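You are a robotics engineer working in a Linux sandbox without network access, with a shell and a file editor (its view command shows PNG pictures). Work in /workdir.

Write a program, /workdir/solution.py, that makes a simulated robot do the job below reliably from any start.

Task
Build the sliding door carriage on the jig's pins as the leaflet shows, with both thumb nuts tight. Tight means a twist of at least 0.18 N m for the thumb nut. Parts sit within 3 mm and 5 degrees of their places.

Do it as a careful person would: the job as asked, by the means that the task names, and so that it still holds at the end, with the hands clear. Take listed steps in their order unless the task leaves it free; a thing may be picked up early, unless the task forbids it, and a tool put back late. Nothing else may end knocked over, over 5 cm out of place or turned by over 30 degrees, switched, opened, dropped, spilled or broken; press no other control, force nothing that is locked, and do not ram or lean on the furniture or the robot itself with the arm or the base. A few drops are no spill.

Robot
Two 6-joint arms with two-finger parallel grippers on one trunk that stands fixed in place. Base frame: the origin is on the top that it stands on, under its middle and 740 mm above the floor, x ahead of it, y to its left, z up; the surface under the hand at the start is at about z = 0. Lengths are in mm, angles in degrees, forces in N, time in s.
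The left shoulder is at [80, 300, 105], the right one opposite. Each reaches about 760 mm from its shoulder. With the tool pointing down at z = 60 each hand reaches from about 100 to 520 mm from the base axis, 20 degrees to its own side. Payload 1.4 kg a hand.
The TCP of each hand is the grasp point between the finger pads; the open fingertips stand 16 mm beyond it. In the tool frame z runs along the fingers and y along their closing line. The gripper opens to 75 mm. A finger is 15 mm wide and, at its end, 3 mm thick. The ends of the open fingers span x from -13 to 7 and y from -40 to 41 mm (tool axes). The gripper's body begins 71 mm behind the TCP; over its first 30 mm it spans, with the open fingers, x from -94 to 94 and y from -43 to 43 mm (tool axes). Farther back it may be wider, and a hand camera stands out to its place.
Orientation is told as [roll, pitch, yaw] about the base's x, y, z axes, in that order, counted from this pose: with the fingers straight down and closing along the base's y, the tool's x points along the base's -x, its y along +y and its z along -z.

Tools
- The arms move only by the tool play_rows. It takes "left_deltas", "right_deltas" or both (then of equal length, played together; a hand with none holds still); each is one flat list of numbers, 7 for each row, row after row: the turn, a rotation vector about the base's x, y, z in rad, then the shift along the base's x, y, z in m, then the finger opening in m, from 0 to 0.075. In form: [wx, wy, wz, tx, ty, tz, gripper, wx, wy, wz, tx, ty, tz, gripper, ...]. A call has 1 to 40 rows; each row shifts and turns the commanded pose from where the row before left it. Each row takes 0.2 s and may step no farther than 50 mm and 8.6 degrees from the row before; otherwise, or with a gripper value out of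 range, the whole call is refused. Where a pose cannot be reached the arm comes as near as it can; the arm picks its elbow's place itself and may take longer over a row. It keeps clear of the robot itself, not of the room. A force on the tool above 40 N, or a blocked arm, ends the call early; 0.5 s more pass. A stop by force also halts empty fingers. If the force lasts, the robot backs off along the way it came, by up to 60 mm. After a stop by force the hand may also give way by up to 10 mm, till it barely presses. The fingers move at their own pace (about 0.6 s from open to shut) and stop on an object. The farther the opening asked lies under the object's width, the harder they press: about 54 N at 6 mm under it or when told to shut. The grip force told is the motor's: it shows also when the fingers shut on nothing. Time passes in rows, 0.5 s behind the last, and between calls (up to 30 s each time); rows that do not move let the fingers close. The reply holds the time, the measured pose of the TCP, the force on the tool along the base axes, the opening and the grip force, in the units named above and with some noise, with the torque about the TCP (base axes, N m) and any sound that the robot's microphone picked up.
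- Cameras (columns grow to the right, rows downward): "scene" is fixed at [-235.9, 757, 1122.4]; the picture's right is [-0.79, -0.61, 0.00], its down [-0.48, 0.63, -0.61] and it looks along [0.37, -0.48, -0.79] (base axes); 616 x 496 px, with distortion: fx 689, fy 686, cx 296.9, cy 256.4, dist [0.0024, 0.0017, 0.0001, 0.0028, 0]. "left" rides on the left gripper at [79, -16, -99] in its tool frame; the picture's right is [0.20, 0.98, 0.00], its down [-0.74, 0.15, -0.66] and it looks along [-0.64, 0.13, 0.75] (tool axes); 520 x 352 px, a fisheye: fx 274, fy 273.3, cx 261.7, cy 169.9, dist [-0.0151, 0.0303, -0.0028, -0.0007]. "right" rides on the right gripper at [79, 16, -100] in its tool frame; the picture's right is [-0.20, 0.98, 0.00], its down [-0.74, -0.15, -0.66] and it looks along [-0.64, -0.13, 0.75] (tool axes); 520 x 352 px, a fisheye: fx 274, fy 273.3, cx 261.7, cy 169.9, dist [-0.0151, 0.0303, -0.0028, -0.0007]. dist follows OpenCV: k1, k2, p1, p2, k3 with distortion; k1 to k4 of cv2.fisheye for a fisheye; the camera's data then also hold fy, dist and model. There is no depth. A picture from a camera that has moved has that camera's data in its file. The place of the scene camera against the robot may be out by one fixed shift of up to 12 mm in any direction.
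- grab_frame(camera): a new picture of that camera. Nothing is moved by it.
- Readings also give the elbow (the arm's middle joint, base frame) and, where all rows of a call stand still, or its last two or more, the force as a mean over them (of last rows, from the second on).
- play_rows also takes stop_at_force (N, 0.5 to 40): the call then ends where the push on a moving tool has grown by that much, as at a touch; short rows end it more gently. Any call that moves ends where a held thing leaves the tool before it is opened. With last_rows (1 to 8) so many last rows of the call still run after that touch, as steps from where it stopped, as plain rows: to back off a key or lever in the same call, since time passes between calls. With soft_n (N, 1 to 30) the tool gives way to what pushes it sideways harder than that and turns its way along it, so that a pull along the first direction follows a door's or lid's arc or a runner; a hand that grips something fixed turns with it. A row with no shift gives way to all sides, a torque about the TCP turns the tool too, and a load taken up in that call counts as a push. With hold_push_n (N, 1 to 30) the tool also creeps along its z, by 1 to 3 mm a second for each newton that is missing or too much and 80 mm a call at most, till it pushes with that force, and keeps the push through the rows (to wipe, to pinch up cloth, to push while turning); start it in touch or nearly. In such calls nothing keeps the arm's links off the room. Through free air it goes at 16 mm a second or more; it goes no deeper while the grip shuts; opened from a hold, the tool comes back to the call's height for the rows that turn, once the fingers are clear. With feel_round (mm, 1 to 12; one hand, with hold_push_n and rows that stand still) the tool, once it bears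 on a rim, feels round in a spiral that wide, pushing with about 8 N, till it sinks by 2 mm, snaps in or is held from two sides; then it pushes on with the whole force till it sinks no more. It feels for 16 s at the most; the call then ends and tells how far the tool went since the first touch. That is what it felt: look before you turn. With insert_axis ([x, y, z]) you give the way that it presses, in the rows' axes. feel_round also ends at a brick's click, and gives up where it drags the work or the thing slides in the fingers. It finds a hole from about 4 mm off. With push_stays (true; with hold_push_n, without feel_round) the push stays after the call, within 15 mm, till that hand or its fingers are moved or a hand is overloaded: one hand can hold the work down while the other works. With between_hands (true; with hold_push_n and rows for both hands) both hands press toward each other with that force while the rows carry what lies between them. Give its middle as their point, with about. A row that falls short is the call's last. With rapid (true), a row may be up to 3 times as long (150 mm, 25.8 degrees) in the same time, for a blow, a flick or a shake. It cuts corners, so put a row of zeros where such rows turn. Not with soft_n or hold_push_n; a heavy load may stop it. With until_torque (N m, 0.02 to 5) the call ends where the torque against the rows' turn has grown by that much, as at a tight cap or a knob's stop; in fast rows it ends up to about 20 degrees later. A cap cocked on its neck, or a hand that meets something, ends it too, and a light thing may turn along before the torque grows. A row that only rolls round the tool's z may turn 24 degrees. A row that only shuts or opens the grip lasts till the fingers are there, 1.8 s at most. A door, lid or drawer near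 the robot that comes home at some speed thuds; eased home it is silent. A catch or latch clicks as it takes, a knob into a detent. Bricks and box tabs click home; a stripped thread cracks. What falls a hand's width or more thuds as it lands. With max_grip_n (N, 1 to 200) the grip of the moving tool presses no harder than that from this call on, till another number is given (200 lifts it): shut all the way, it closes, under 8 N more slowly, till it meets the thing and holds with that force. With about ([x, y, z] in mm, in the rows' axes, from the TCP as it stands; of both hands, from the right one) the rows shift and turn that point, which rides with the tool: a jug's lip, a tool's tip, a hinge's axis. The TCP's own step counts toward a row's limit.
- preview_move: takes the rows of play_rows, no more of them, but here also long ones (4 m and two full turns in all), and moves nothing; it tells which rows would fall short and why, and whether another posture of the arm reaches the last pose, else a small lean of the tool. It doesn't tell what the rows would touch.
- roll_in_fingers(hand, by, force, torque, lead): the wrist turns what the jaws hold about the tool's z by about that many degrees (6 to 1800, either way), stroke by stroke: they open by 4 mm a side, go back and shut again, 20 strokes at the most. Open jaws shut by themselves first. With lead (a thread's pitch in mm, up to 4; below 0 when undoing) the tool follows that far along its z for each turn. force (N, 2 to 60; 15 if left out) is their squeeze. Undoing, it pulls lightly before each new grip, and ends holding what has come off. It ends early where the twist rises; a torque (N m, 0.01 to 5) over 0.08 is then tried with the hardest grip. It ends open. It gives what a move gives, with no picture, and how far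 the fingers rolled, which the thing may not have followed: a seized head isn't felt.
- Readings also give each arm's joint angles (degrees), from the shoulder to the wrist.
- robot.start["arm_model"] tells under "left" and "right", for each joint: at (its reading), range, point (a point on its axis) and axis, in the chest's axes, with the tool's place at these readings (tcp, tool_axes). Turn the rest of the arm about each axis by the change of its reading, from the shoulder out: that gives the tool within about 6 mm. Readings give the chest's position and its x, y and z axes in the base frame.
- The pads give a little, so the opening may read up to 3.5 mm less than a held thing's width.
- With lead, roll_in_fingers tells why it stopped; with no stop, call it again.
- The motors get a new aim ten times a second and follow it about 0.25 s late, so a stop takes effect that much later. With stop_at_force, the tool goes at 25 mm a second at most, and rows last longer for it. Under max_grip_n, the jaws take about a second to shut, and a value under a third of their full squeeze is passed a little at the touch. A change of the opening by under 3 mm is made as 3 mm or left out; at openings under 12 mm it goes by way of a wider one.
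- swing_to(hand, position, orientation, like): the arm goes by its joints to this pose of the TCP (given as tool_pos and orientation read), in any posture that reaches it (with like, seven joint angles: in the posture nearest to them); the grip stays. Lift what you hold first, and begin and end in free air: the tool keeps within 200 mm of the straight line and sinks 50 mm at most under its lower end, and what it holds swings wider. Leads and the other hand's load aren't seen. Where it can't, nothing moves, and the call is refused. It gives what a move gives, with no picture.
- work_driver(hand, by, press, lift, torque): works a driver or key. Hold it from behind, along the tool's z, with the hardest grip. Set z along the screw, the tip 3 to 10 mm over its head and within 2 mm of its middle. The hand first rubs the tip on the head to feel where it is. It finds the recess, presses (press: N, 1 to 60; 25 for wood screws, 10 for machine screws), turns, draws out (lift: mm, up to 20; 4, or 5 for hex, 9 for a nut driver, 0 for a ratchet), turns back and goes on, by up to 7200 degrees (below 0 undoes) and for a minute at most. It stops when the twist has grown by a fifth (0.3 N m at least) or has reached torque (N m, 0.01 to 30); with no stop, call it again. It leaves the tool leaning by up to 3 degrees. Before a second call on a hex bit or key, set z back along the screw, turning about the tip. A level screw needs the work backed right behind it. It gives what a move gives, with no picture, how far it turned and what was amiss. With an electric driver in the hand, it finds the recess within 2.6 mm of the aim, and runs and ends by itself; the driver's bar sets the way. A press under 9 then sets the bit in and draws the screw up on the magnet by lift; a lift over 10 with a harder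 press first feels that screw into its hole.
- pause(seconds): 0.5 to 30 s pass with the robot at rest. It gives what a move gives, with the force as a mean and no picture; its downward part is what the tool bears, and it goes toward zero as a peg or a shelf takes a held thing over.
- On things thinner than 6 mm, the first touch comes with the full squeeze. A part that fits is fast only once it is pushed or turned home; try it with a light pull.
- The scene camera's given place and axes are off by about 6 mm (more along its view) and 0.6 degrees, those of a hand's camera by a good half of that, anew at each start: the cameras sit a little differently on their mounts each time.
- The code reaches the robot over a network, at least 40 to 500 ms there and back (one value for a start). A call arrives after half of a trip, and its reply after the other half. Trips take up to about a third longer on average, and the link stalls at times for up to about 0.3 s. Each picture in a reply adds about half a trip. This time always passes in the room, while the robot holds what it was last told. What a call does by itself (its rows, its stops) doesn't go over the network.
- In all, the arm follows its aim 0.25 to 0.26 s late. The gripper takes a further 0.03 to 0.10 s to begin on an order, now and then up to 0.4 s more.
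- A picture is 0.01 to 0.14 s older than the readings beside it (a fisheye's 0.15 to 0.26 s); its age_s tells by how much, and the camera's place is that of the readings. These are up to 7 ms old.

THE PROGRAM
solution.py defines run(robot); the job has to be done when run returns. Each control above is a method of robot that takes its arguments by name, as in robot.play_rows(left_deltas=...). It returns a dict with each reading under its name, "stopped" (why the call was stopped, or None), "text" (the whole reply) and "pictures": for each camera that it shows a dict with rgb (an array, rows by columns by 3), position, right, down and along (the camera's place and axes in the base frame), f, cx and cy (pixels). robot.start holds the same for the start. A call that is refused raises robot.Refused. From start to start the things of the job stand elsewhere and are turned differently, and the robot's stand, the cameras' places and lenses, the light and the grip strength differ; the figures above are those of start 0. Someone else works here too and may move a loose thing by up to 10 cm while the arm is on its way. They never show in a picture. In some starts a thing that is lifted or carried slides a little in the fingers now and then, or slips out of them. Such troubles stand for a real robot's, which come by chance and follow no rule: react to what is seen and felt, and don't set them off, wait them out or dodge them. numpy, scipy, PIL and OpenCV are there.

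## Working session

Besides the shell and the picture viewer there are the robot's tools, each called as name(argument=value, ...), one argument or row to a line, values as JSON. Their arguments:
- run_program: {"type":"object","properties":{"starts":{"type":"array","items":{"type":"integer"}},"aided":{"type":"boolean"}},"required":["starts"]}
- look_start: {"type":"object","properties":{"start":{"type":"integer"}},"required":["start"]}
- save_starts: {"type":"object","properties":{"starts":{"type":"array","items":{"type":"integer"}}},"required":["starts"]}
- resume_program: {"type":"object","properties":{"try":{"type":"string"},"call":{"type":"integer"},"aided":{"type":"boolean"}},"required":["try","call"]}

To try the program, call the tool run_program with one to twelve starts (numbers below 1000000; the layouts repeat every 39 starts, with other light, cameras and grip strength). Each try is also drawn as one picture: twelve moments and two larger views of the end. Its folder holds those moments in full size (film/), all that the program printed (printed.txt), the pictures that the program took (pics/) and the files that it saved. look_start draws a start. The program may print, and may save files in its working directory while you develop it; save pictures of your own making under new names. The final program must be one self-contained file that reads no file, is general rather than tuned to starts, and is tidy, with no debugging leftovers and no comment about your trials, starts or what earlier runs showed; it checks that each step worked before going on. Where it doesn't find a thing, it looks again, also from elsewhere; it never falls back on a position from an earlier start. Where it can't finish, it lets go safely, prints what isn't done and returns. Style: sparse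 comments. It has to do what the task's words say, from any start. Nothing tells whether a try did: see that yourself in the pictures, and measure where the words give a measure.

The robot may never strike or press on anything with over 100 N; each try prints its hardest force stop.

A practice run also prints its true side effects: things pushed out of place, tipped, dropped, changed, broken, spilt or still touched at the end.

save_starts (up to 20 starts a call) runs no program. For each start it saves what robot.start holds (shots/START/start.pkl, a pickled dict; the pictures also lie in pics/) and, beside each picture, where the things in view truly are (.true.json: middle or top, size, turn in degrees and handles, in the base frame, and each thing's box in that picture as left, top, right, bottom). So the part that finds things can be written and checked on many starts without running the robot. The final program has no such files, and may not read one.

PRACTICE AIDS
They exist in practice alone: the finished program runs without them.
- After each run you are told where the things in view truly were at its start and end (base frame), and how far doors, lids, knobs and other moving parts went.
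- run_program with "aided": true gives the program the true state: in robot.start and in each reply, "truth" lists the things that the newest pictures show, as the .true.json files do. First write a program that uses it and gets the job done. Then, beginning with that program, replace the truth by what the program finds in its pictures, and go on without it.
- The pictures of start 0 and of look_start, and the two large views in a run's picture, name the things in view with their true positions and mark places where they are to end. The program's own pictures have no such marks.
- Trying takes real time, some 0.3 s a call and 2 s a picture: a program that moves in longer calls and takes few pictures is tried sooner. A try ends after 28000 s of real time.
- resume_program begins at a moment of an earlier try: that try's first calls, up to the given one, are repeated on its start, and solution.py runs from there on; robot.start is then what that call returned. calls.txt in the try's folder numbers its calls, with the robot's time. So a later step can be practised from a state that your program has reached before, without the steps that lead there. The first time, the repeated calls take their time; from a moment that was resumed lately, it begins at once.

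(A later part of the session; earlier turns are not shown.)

run_program(
  starts=[0,1,2,7,9,12,17,19,25,30,37,38],
  aided=true,
)

```text
start 0: the program ran to its end; ended at 55 s after 43 calls; force stops 0; side effects: none; picture: runs/006_start0/film.png
truly, at the start (base frame, mm): carriage frame middle [237.0, 432.0, 28.0], turned -28.0 degrees; axle bush middle [640.0, 270.0, 10.0], turned 88.0 degrees; grooved door wheel middle [364.0, 190.0, 8.0], turned -152.0 degrees; axle bush middle [487.0, -113.0, 10.0], turned -156.0 degrees; grooved door wheel middle [471.0, 38.0, 8.0], turned 27.0 degrees; anti-jump block middle [556.0, -276.0, 9.0], turned 83.0 degrees; end buffer middle [384.0, -340.0, 9.0], turned 161.0 degrees; track wiper middle [404.0, 260.0, 9.0], turned -68.0 degrees; cover bar middle [344.0, -182.0, 9.0], turned 138.0 degrees; thumb nut middle [499.0, 364.0, 8.0], turned 12.0 degrees; thumb nut middle [340.0, -439.0, 8.0], turned -144.0 degrees; leaflet middle [621.0, 17.0, 133.0], turned -90.0 degrees; taped screw carton middle [750.0, 560.0, 30.0], turned -84.0 degrees
truly, at the end (base frame, mm): carriage frame middle [237.0, 432.0, 28.0], turned -28.0 degrees; axle bush middle [640.0, 270.0, 10.0], turned 88.0 degrees; grooved door wheel middle [364.0, 190.0, 8.0], turned -152.0 degrees; axle bush middle [487.0, -113.0, 10.0], turned -156.0 degrees; grooved door wheel middle [471.0, 38.0, 8.0], turned 27.0 degrees; anti-jump block middle [556.0, -276.0, 9.0], turned 83.0 degrees; end buffer middle [384.0, -340.0, 9.0], turned 161.0 degrees; track wiper middle [404.0, 260.0, 9.0], turned -68.0 degrees; cover bar middle [344.0, -182.0, 9.0], turned 138.0 degrees; thumb nut middle [499.0, 364.0, 8.0], turned 12.0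 degrees; thumb nut middle [340.0, -439.0, 8.0], turned -144.0 degrees

start 1: the program ran to its end; ended at 72 s after 43 calls; force stops 0; side effects: none; picture: runs/006_start1/film.png
truly, at the start (base frame, mm): carriage frame middle [228.0, 293.0, 28.0], turned 25.0 degrees; axle bush middle [335.0, 112.0, 10.0], turned 178.0 degrees; grooved door wheel middle [476.0, 81.0, 8.0], turned 9.0 degrees; axle bush middle [571.0, -430.0, 10.0], turned -130.0 degrees; grooved door wheel middle [248.0, -537.0, 8.0], turned 142.0 degrees; anti-jump block middle [438.0, -290.0, 9.0], turned 51.0 degrees; end buffer middle [341.0, -441.0, 9.0], turned -95.0 degrees; track wiper middle [128.0, -5.0, 9.0], turned 13.0 degrees; cover bar middle [211.0, -135.0, 9.0], turned 139.0 degrees; thumb nut middle [526.0, 322.0, 8.0], turned -27.0 degrees; thumb nut middle [366.0, -492.0, 8.0], turned 74.0 degrees; taped screw carton middle [750.0, 460.0, 30.0], turned -84.0 degrees; leaflet middle [648.0, -69.0, 133.0], turned -84.0 degrees
truly, at the end (base frame, mm): carriage frame middle [228.0, 293.0, 28.0], turned 25.0 degrees; axle bush middle [335.0, 112.0, 10.0], turned 178.0 degrees; grooved door wheel middle [476.0, 81.0, 8.0], turned 9.0 degrees; axle bush middle [571.0, -430.0, 10.0], turned -130.0 degrees; grooved door wheel middle [248.0, -537.0, 8.0], turned 142.0 degrees; anti-jump block middle [438.0, -290.0, 9.0], turned 51.0 degrees; end buffer middle [341.0, -441.0, 9.0], turned -95.0 degrees; track wiper middle [128.0, -5.0, 9.0], turned 13.0 degrees; cover bar middle [211.0, -135.0, 9.0], turned 139.0 degrees; thumb nut middle [526.0, 322.0, 8.0], turned -27.0 degrees; thumb nut middle [366.0, -492.0, 8.0], turned 74.0 degrees

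start 2: the program ran to its end; ended at 54 s after 43 calls; force stops 0; side effects: none; picture: runs/006_start2/film.png
truly, at the start (base frame, mm): carriage frame middle [161.0, 649.0, 22.0], turned 115.0 degrees; axle bush middle [176.0, 278.0, 10.0], turned -34.0 degrees; grooved door wheel middle [574.0, 505.0, 8.0], turned -53.0 degrees; axle bush middle [437.0, 118.0, 10.0], turned -69.0 degrees; grooved door wheel middle [482.0, 248.0, 8.0], turned 83.0 degrees; anti-jump block middle [360.0, 31.0, 9.0], turned -95.0 degrees; end buffer middle [456.0, -38.0, 9.0], turned -89.0 degrees; track wiper middle [270.0, 369.0, 9.0], turned 85.0 degrees; cover bar middle [153.0, 2.0, 9.0], turned -150.0 degrees; thumb nut middle [461.0, 376.0, 8.0], turned 170.0 degrees; thumb nut middle [291.0, 190.0, 8.0], turned 0.0 degrees; leaflet middle [663.0, 187.0, 133.0], turned -78.0 degrees
truly, at the end (base frame, mm): carriage frame middle [161.0, 649.0, 22.0], turned 115.0 degrees; axle bush middle [176.0, 278.0, 10.0], turned -34.0 degrees; grooved door wheel middle [574.0, 505.0, 8.0], turned -53.0 degrees; axle bush middle [437.0, 118.0, 10.0], turned -69.0 degrees; grooved door wheel middle [482.0, 248.0, 8.0], turned 83.0 degrees; anti-jump block middle [360.0, 31.0, 9.0], turned -95.0 degrees; end buffer middle [456.0, -38.0, 9.0], turned -89.0 degrees; track wiper middle [270.0, 369.0, 9.0], turned 85.0 degrees; cover bar middle [153.0, 2.0, 9.0], turned -150.0 degrees; thumb nut middle [461.0, 376.0, 8.0], turned 170.0 degrees; thumb nut middle [291.0, 190.0, 8.0], turned 0.0 degrees

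start 7: the program ran to its end; ended at 59 s after 43 calls; force stops 0; side effects: none; picture: runs/006_start7/film.png
truly, at the start (base frame, mm): carriage frame middle [297.0, 332.0, 32.0], turned -22.0 degrees; axle bush middle [485.0, 8.0, 10.0], turned 64.0 degrees; grooved door wheel middle [337.0, 487.0, 8.0], turned -145.0 degrees; axle bush middle [488.0, 138.0, 10.0], turned -11.0 degrees; grooved door wheel middle [394.0, -125.0, 8.0], turned -135.0 degrees; anti-jump block middle [313.0, -90.0, 9.0], turned 126.0 degrees; end buffer middle [122.0, -179.0, 9.0], turned -178.0 degrees; track wiper middle [500.0, 337.0, 9.0], turned -4.0 degrees; cover bar middle [190.0, 55.0, 9.0], turned -7.0 degrees; thumb nut middle [244.0, 114.0, 8.0], turned 80.0 degrees; thumb nut middle [492.0, 263.0, 8.0], turned 132.0 degrees; leaflet middle [655.0, 12.0, 133.0], turned -94.0 degrees
truly, at the end (base frame, mm): carriage frame middle [297.0, 332.0, 32.0], turned -22.0 degrees; axle bush middle [485.0, 8.0, 10.0], turned 64.0 degrees; grooved door wheel middle [337.0, 487.0, 8.0], turned -145.0 degrees; axle bush middle [488.0, 138.0, 10.0], turned -11.0 degrees; grooved door wheel middle [394.0, -125.0, 8.0], turned -135.0 degrees; anti-jump block middle [313.0, -90.0, 9.0], turned 126.0 degrees; end buffer middle [122.0, -179.0, 9.0], turned -178.0 degrees; track wiper middle [500.0, 337.0, 9.0], turned -4.0 degrees; cover bar middle [190.0, 55.0, 9.0], turned -7.0 degrees; thumb nut middle [244.0, 114.0, 8.0], turned 80.0 degrees; thumb nut middle [492.0, 263.0, 8.0], turned 132.0 degrees

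start 9: the program ran to its end; ended at 56 s after 43 calls; force stops 0; side effects: none; picture: runs/006_start9/film.png
truly, at the start (base frame, mm): carriage frame middle [315.0, 474.0, 29.0], turned 82.0 degrees; axle bush middle [162.0, 99.0, 10.0], turned -98.0 degrees; grooved door wheel middle [489.0, 372.0, 8.0], turned 3.0 degrees; axle bush middle [252.0, -118.0, 10.0], turned 113.0 degrees; grooved door wheel middle [418.0, -169.0, 8.0], turned -115.0 degrees; anti-jump block middle [278.0, 9.0, 9.0], turned 125.0 degrees; end buffer middle [180.0, -26.0, 9.0], turned -57.0 degrees; track wiper middle [274.0, 144.0, 9.0], turned 53.0 degrees; cover bar middle [181.0, -174.0, 9.0], turned -73.0 degrees; thumb nut middle [169.0, 147.0, 8.0], turned -6.0 degrees; thumb nut middle [464.0, -250.0, 8.0], turned -35.0 degrees; leaflet middle [628.0, 86.0, 133.0], turned -110.0 degrees
truly, at the end (base frame, mm): carriage frame middle [315.0, 474.0, 29.0], turned 82.0 degrees; axle bush middle [162.0, 99.0, 10.0], turned -98.0 degrees; grooved door wheel middle [489.0, 372.0, 8.0], turned 3.0 degrees; axle bush middle [252.0, -118.0, 10.0], turned 113.0 degrees; grooved door wheel middle [418.0, -169.0, 8.0], turned -115.0 degrees; anti-jump block middle [278.0, 9.0, 9.0], turned 125.0 degrees; end buffer middle [180.0, -26.0, 9.0], turned -57.0 degrees; track wiper middle [274.0, 144.0, 9.0], turned 53.0 degrees; cover bar middle [181.0, -174.0, 9.0], turned -73.0 degrees; thumb nut middle [169.0, 147.0, 8.0], turned -6.0 degrees; thumb nut middle [464.0, -250.0, 8.0], turned -35.0 degrees

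start 12: the program ran to its end; ended at 70 s after 43 calls; force stops 0; side effects: none; picture: runs/006_start12/film.png
truly, at the start (base frame, mm): carriage frame middle [338.0, 451.0, 28.0], turned -180.0 degrees; axle bush middle [302.0, 281.0, 10.0], turned 123.0 degrees; grooved door wheel middle [281.0, 91.0, 8.0], turned -137.0 degrees; axle bush middle [362.0, -159.0, 10.0], turned 109.0 degrees; grooved door wheel middle [445.0, -258.0, 8.0], turned -95.0 degrees; anti-jump block middle [220.0, -215.0, 9.0], turned -133.0 degrees; end buffer middle [210.0, 93.0, 9.0], turned -29.0 degrees; track wiper middle [571.0, 415.0, 9.0], turned 1.0 degrees; cover bar middle [172.0, -52.0, 9.0], turned -180.0 degrees; thumb nut middle [435.0, 325.0, 8.0], turned -145.0 degrees; thumb nut middle [477.0, 10.0, 8.0], turned -6.0 degrees; leaflet middle [656.0, 81.0, 133.0], turned -89.0 degrees
truly, at the end (base frame, mm): carriage frame middle [338.0, 451.0, 28.0], turned -180.0 degrees; axle bush middle [302.0, 281.0, 10.0], turned 123.0 degrees; grooved door wheel middle [281.0, 91.0, 8.0], turned -137.0 degrees; axle bush middle [362.0, -159.0, 10.0], turned 109.0 degrees; grooved door wheel middle [445.0, -258.0, 8.0], turned -95.0 degrees; anti-jump block middle [220.0, -215.0, 9.0], turned -133.0 degrees; end buffer middle [210.0, 93.0, 9.0], turned -29.0 degrees; track wiper middle [571.0, 415.0, 9.0], turned 1.0 degrees; cover bar middle [172.0, -52.0, 9.0], turned -180.0 degrees; thumb nut middle [435.0, 325.0, 8.0], turned -145.0 degrees; thumb nut middle [477.0, 10.0, 8.0], turned -6.0 degrees

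start 17: the program ran to its end; ended at 75 s after 43 calls; force stops 0; side effects: none; picture: runs/006_start17/film.png
truly, at the start (base frame, mm): carriage frame middle [187.0, 446.0, 28.0], turned -4.0 degrees; axle bush middle [404.0, 312.0, 10.0], turned -140.0 degrees; grooved door wheel middle [483.0, 207.0, 8.0], turned -2.0 degrees; axle bush middle [458.0, 31.0, 10.0], turned -66.0 degrees; grooved door wheel middle [463.0, -261.0, 8.0], turned 116.0 degrees; anti-jump block middle [435.0, -73.0, 9.0], turned -21.0 degrees; end buffer middle [230.0, 128.0, 9.0], turned 39.0 degrees; track wiper middle [463.0, 546.0, 9.0], turned -103.0 degrees; cover bar middle [260.0, -103.0, 16.0], turned 72.0 degrees; thumb nut middle [242.0, 616.0, 8.0], turned -21.0 degrees; thumb nut middle [336.0, -207.0, 8.0], turned -172.0 degrees; leaflet middle [674.0, 153.0, 133.0], turned -85.0 degrees
truly, at the end (base frame, mm): carriage frame middle [187.0, 446.0, 28.0], turned -4.0 degrees; axle bush middle [404.0, 312.0, 10.0], turned -140.0 degrees; grooved door wheel middle [483.0, 207.0, 8.0], turned -2.0 degrees; axle bush middle [458.0, 31.0, 10.0], turned -66.0 degrees; grooved door wheel middle [463.0, -261.0, 8.0], turned 116.0 degrees; anti-jump block middle [435.0, -73.0, 9.0], turned -21.0 degrees; end buffer middle [230.0, 128.0, 9.0], turned 39.0 degrees; track wiper middle [463.0, 546.0, 9.0], turned -103.0 degrees; cover bar middle [260.0, -103.0, 16.0], turned 72.0 degrees; thumb nut middle [242.0, 616.0, 8.0], turned -21.0 degrees; thumb nut middle [336.0, -207.0, 8.0], turned -172.0 degrees

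start 19: the program ran to its end; ended at 54 s after 43 calls; force stops 0; side effects: none; picture: runs/006_start19/film.png
truly, at the start (base frame, mm): carriage frame middle [361.0, 701.0, 22.0], turned -30.0 degrees; axle bush middle [513.0, 396.0, 10.0], turned 166.0 degrees; grooved door wheel middle [133.0, 598.0, 8.0], turned -180.0 degrees; axle bush middle [298.0, 187.0, 10.0], turned 154.0 degrees; grooved door wheel middle [485.0, 23.0, 8.0], turned 180.0 degrees; anti-jump block middle [359.0, -48.0, 9.0], turned 122.0 degrees; end buffer middle [517.0, 268.0, 9.0], turned 165.0 degrees; track wiper middle [212.0, 299.0, 9.0], turned -148.0 degrees; cover bar middle [139.0, 111.0, 9.0], turned 17.0 degrees; thumb nut middle [421.0, 579.0, 8.0], turned 118.0 degrees; thumb nut middle [369.0, 52.0, 8.0], turned -58.0 degrees; leaflet middle [672.0, 244.0, 133.0], turned -86.0 degrees
truly, at the end (base frame, mm): carriage frame middle [361.0, 701.0, 22.0], turned -30.0 degrees; axle bush middle [513.0, 396.0, 10.0], turned 166.0 degrees; grooved door wheel middle [133.0, 598.0, 8.0], turned -180.0 degrees; axle bush middle [298.0, 187.0, 10.0], turned 154.0 degrees; grooved door wheel middle [485.0, 23.0, 8.0], turned 180.0 degrees; anti-jump block middle [359.0, -48.0, 9.0], turned 122.0 degrees; end buffer middle [517.0, 268.0, 9.0], turned 165.0 degrees; track wiper middle [212.0, 299.0, 9.0], turned -148.0 degrees; cover bar middle [139.0, 111.0, 9.0], turned 17.0 degrees; thumb nut middle [421.0, 579.0, 8.0], turned 118.0 degrees; thumb nut middle [369.0, 52.0, 8.0], turned -58.0 degrees

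start 25: the program ran to its end; ended at 56 s after 37 calls; force stops 0; side effects: none; picture: runs/006_start25/film.png
truly, at the start (base frame, mm): carriage frame middle [201.0, -178.0, 22.0], turned -69.0 degrees; axle bush middle [234.0, 181.0, 10.0], turned -110.0 degrees; grooved door wheel middle [159.0, 142.0, 8.0], turned 169.0 degrees; axle bush middle [608.0, 88.0, 10.0], turned -179.0 degrees; grooved door wheel middle [653.0, -179.0, 8.0], turned 125.0 degrees; anti-jump block middle [509.0, 110.0, 9.0], turned -92.0 degrees; end buffer middle [378.0, -112.0, 9.0], turned -154.0 degrees; track wiper middle [-159.0, 45.0, 9.0], turned -131.0 degrees; cover bar middle [517.0, -54.0, 15.0], turned -142.0 degrees; thumb nut middle [138.0, 62.0, 8.0], turned -167.0 degrees; thumb nut middle [387.0, 2.0, 8.0], turned -54.0 degrees; leaflet middle [417.0, 358.0, 133.0], turned 1.0 degrees
truly, at the end (base frame, mm): carriage frame middle [201.0, -178.0, 22.0], turned -69.0 degrees; axle bush middle [234.0, 181.0, 10.0], turned -110.0 degrees; grooved door wheel middle [159.0, 142.0, 8.0], turned 169.0 degrees; axle bush middle [608.0, 88.0, 10.0], turned -179.0 degrees; grooved door wheel middle [653.0, -179.0, 8.0], turned 125.0 degrees; anti-jump block middle [509.0, 110.0, 9.0], turned -92.0 degrees; end buffer middle [378.0, -112.0, 9.0], turned -154.0 degrees; track wiper middle [-159.0, 45.0, 9.0], turned -131.0 degrees; cover bar middle [517.0, -54.0, 15.0], turned -142.0 degrees; thumb nut middle [138.0, 62.0, 8.0], turned -167.0 degrees; thumb nut middle [387.0, 2.0, 8.0], turned -54.0 degrees; leaflet middle [417.0, 358.0, 133.0], turned 1.0 degrees

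start 30: the program ran to its end; ended at 68 s after 43 calls; force stops 0; side effects: none; picture: runs/006_start30/film.png
truly, at the start (base frame, mm): carriage frame middle [240.0, 362.0, 27.0], turned 13.0 degrees; axle bush middle [196.0, -18.0, 10.0], turned 4.0 degrees; grooved door wheel middle [349.0, 137.0, 8.0], turned 93.0 degrees; axle bush middle [456.0, -124.0, 10.0], turned 159.0 degrees; grooved door wheel middle [406.0, -223.0, 8.0], turned -94.0 degrees; anti-jump block middle [344.0, -361.0, 9.0], turned -31.0 degrees; end buffer middle [529.0, -326.0, 9.0], turned 74.0 degrees; track wiper middle [411.0, 257.0, 9.0], turned 89.0 degrees; cover bar middle [293.0, -136.0, 9.0], turned 115.0 degrees; thumb nut middle [163.0, 67.0, 8.0], turned 129.0 degrees; thumb nut middle [503.0, 41.0, 8.0], turned -97.0 degrees; leaflet middle [646.0, 27.0, 133.0], turned -88.0 degrees; taped screw carton middle [750.0, 510.0, 30.0], turned -84.0 degrees
truly, at the end (base frame, mm): carriage frame middle [240.0, 362.0, 27.0], turned 13.0 degrees; axle bush middle [196.0, -18.0, 10.0], turned 4.0 degrees; grooved door wheel middle [349.0, 137.0, 8.0], turned 93.0 degrees; axle bush middle [456.0, -124.0, 10.0], turned 159.0 degrees; grooved door wheel middle [406.0, -223.0, 8.0], turned -94.0 degrees; anti-jump block middle [344.0, -361.0, 9.0], turned -31.0 degrees; end buffer middle [529.0, -326.0, 9.0], turned 74.0 degrees; track wiper middle [411.0, 257.0, 9.0], turned 89.0 degrees; cover bar middle [293.0, -136.0, 9.0], turned 115.0 degrees; thumb nut middle [163.0, 67.0, 8.0], turned 129.0 degrees; thumb nut middle [503.0, 41.0, 8.0], turned -97.0 degrees

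start 37: the program ran to its end; ended at 58 s after 43 calls; force stops 0; side effects: none; picture: runs/006_start37/film.png
truly, at the start (base frame, mm): carriage frame middle [156.0, 611.0, 22.0], turned 43.0 degrees; axle bush middle [321.0, 428.0, 10.0], turned -67.0 degrees; grooved door wheel middle [410.0, 480.0, 8.0], turned 167.0 degrees; axle bush middle [147.0, 255.0, 10.0], turned 91.0 degrees; grooved door wheel middle [275.0, 91.0, 8.0], turned 47.0 degrees; anti-jump block middle [200.0, 62.0, 9.0], turned -157.0 degrees; end buffer middle [393.0, 123.0, 9.0], turned -94.0 degrees; track wiper middle [495.0, 573.0, 9.0], turned 4.0 degrees; cover bar middle [463.0, 34.0, 9.0], turned -95.0 degrees; thumb nut middle [247.0, 287.0, 8.0], turned 171.0 degrees; thumb nut middle [589.0, -1.0, 8.0], turned 45.0 degrees; leaflet middle [630.0, 314.0, 133.0], turned -89.0 degrees
truly, at the end (base frame, mm): carriage frame middle [156.0, 611.0, 22.0], turned 43.0 degrees; axle bush middle [321.0, 428.0, 10.0], turned -67.0 degrees; grooved door wheel middle [410.0, 480.0, 8.0], turned 167.0 degrees; axle bush middle [147.0, 255.0, 10.0], turned 91.0 degrees; grooved door wheel middle [275.0, 91.0, 8.0], turned 47.0 degrees; anti-jump block middle [200.0, 62.0, 9.0], turned -157.0 degrees; end buffer middle [393.0, 123.0, 9.0], turned -94.0 degrees; track wiper middle [495.0, 573.0, 9.0], turned 4.0 degrees; cover bar middle [463.0, 34.0, 9.0], turned -95.0 degrees; thumb nut middle [247.0, 287.0, 8.0], turned 171.0 degrees; thumb nut middle [589.0, -1.0, 8.0], turned 45.0 degrees

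start 38: the program ran to its end; ended at 49 s after 39 calls; force stops 0; side effects: none; picture: runs/006_start38/film.png
truly, at the start (base frame, mm): carriage frame middle [427.0, 87.0, 22.0], turned 101.0 degrees; axle bush middle [702.0, 125.0, 10.0], turned -135.0 degrees; grooved door wheel middle [761.0, -47.0, 8.0], turned -102.0 degrees; axle bush middle [212.0, -38.0, 10.0], turned -82.0 degrees; grooved door wheel middle [329.0, 87.0, 8.0], turned 21.0 degrees; anti-jump block middle [113.0, -128.0, 9.0], turned 45.0 degrees; end buffer middle [14.0, -92.0, 9.0], turned 179.0 degrees; track wiper middle [516.0, -185.0, 9.0], turned -133.0 degrees; cover bar middle [192.0, 178.0, 9.0], turned -11.0 degrees; thumb nut middle [564.0, -108.0, 8.0], turned -76.0 degrees; thumb nut middle [204.0, -229.0, 8.0], turned -109.0 degrees; leaflet middle [454.0, -364.0, 133.0], turned -177.0 degrees
truly, at the end (base frame, mm): carriage frame middle [427.0, 87.0, 22.0], turned 101.0 degrees; axle bush middle [702.0, 125.0, 10.0], turned -135.0 degrees; grooved door wheel middle [761.0, -47.0, 8.0], turned -102.0 degrees; axle bush middle [212.0, -38.0, 10.0], turned -82.0 degrees; grooved door wheel middle [329.0, 87.0, 8.0], turned 21.0 degrees; anti-jump block middle [113.0, -128.0, 9.0], turned 45.0 degrees; end buffer middle [14.0, -92.0, 9.0], turned 179.0 degrees; track wiper middle [516.0, -185.0, 9.0], turned -133.0 degrees; cover bar middle [192.0, 178.0, 9.0], turned -11.0 degrees; thumb nut middle [564.0, -108.0, 8.0], turned -76.0 degrees; thumb nut middle [204.0, -229.0, 8.0], turned -109.0 degrees; leaflet middle [454.0, -364.0, 133.0], turned -177.0 degrees
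!! None ['left hand out of reach, approached as far as the arm can: row 11 (row 11: the arm would meet the other arm; short by 3.0 mm and 7.0 degrees)']
```

```bash
ls /workdir/runs
```

```text
002_start1
004_start4
005_start4
006_start0
006_start1
006_start12
006_start17
006_start19
006_start2
006_start25
006_start30
006_start37
006_start38
006_start7
006_start9
```

```bash
cd /workdir && ls -la && cat src/a_geom.py && ls runs
```

```text
total 180
drwxr-xr-x  8 agent agent  4096 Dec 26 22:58 .
drwxr-xr-x 22 root  root   4096 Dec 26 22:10 ..
-rw-r--r--  1 agent agent  5963 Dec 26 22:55 ba.py
-rw-r--r--  1 agent agent  1045 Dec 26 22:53 ba1.py
-rw-r--r--  1 agent agent  3183 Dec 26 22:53 ba2.py
-rw-r--r--  1 agent agent 51453 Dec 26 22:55 ba_out.pkl
-rw-r--r--  1 agent agent 14636 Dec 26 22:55 ba_state.pkl
-rw-r--r--  1 agent agent  3333 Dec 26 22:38 base.py
-rw-r--r--  1 agent agent  4798 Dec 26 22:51 core0.py
-rw-r--r--  1 agent agent   800 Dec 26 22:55 err.py
-rw-r--r--  1 agent agent  2317 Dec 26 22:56 err2.py
-rw-r--r--  1 agent agent  2024 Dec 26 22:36 ex1.py
-rw-r--r--  1 agent agent  2404 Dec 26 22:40 ex2.py
-rw-r--r--  1 agent agent  1973 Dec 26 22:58 ex3.py
-rw-r--r--  1 agent agent  2444 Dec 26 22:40 exlib.py
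-rw-r--r--  1 agent agent  3348 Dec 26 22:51 fing.py
-rw-r--r--  1 agent agent   619 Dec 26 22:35 mont.py
-rw-r--r--  1 agent agent   457 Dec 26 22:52 mount4.pkl
drwxr-xr-x  2 agent agent  4096 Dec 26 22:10 pics
drwxr-xr-x 17 agent agent  4096 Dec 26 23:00 runs
drwxr-xr-x 42 agent agent  4096 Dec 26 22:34 shots
-rw-r--r--  1 agent agent  7750 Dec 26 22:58 solution.py
drwxr-xr-x  2 agent agent  4096 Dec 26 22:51 src
drwxr-xr-x  3 agent agent  4096 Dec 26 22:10 start0
-rw-r--r--  1 agent agent   768 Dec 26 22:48 tools.py
drwxr-xr-x  2 agent agent  4096 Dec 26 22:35 v
"""Builds the sliding door carriage on the jig, guided by the hand cameras."""
import cv2
import numpy as np
from scipy import ndimage
from scipy.spatial.transform import Rotation

# ---------------------------------------------------------------- geometry

EX, EY, EZ = np.eye(3)
DOWN = np.diag([-1.0, 1.0, -1.0])
norm = np.linalg.norm
rad, deg = np.radians, np.degrees


def rot(v):
    return cv2.Rodrigues(np.asarray(v, float))[0]


def rotvec(R):
    return Rotation.from_matrix(R[:3, :3]).as_rotvec()


def pose(R=None, t=(0, 0, 0)):
    T = np.eye(4)
    if R is not None:
        T[:3, :3] = R
    T[:3, 3] = t
    return T


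def shift(x=0.0, y=0.0, z=0.0):
    return pose(None, (x, y, z))


def flat(x, y, yaw=0.0, z=0.0):
    return pose(rot(EZ * yaw), (x, y, z))


def inv(T):
    return pose(T[:3, :3].T, -T[:3, :3].T @ T[:3, 3])


def apply(T, P):
    return np.asarray(P, float) @ T[:3, :3].T + T[:3, 3]


def nudge(v):
    return pose(rot(v[:3]), v[3:6])


def twist(T):
    return np.r_[rotvec(T), T[:3, 3]]


def heading(T):
    return np.arctan2(T[1, 0], T[0, 0])


def lean(T):
    return np.arccos(np.clip(T[2, 2], -1, 1))


def wrap(a, period=2 * np.pi):
    return (a + period / 2) % period - period / 2


def unit(v):
    return v / (norm(v, axis=-1, keepdims=True) + 1e-12)


def orthonormal(R):
    u, _, vt = np.linalg.svd(np.asarray(R, float))
    return u @ vt


def turn_onto(a, b):
    c = np.cross(a, b)
    return rot(unit(c) * np.arctan2(norm(c), a @ b))


class Picture:
    """One camera picture with its lens; T is the camera's pose as read."""

    def __init__(self, data):
        self.rgb = np.asarray(data["rgb"], np.float32)
        self.h, self.w = self.rgb.shape[:2]
        self.f = np.array([data["f"], data.get("fy", data["f"])])
        self.c = np.array([data["cx"], data["cy"]])
        self.k = np.r_[data.get("dist", []), np.zeros(5)]
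        self.fisheye = data.get("model") == "fisheye"
        axes = np.array([data["right"], data["down"], data["along"]], float).T
        self.T = pose(orthonormal(axes), data["position"])
        self.hidden = np.zeros((self.h, self.w), bool)
        self.smooth = cv2.GaussianBlur(16 * np.sqrt(self.rgb + 12), (0, 0), 0.6)

    def _radial(self, t2):
        k = self.k
        if self.fisheye:
            return 1 + t2 * (k[0] + t2 * (k[1] + t2 * (k[2] + t2 * k[3])))
        return 1 + t2 * (k[0] + t2 * (k[1] + t2 * k[4]))

    def _tangential(self, p):
        a, b = p[..., 0], p[..., 1]
        r2, k = a * a + b * b, self.k
        return np.stack([2 * k[2] * a * b + k[3] * (r2 + 2 * a * a),
                         k[2] * (r2 + 2 * b * b) + 2 * k[3] * a * b], -1)

    def project(self, X):
        """Pixels of points given in the camera's frame."""
        if self.fisheye:
            r = np.hypot(X[..., 0], X[..., 1]) + 1e-9
            t = np.minimum(np.arctan2(r, X[..., 2]), 1.7)
            p = X[..., :2] * (t * self._radial(t * t) / r)[..., None]
        else:
            p = np.clip(X[..., :2] / np.maximum(X[..., 2:], 1e-3), -3, 3)
            p = p * self._radial((p * p).sum(-1, keepdims=True)) + self._tangential(p)
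        return p * self.f + self.c

    def rays(self, uv):
        d = (np.asarray(uv, float) - self.c) / self.f
        if self.fisheye:
            r = t = norm(d, axis=-1, keepdims=True) + 1e-9
            for _ in range(6):
                t = r / self._radial(t * t)
            return np.concatenate([d / r * np.sin(t), np.cos(t)], -1)
        p = d
        for _ in range(4):
            p = (d - self._tangential(p)) / self._radial((p * p).sum(-1, keepdims=True))
        return unit(np.concatenate([p, np.ones_like(p[..., :1])], -1))

    def clear(self, uv, border=3):
        u, v = np.round(uv[..., 0]).astype(int), np.round(uv[..., 1]).astype(int)
        inside = (u >= border) & (v >= border) & (u < self.w - border) & (v < self.h - border)
        return inside & ~self.hidden[np.clip(v, 0, self.h - 1), np.clip(u, 0, self.w - 1)]

    def sample(self, image, uv):
        m = uv.reshape(len(uv), -1, 2).astype(np.float32)
        out = cv2.remap(image, m, None, cv2.INTER_LINEAR, borderMode=cv2.BORDER_REPLICATE)
        return out.reshape(uv.shape[:-1] + image.shape[2:])


002_start1
004_start4
005_start4
006_start0
006_start1
006_start12
006_start17
006_start19
006_start2
006_start25
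006_start30
006_start37
006_start38
006_start7
006_start9
```

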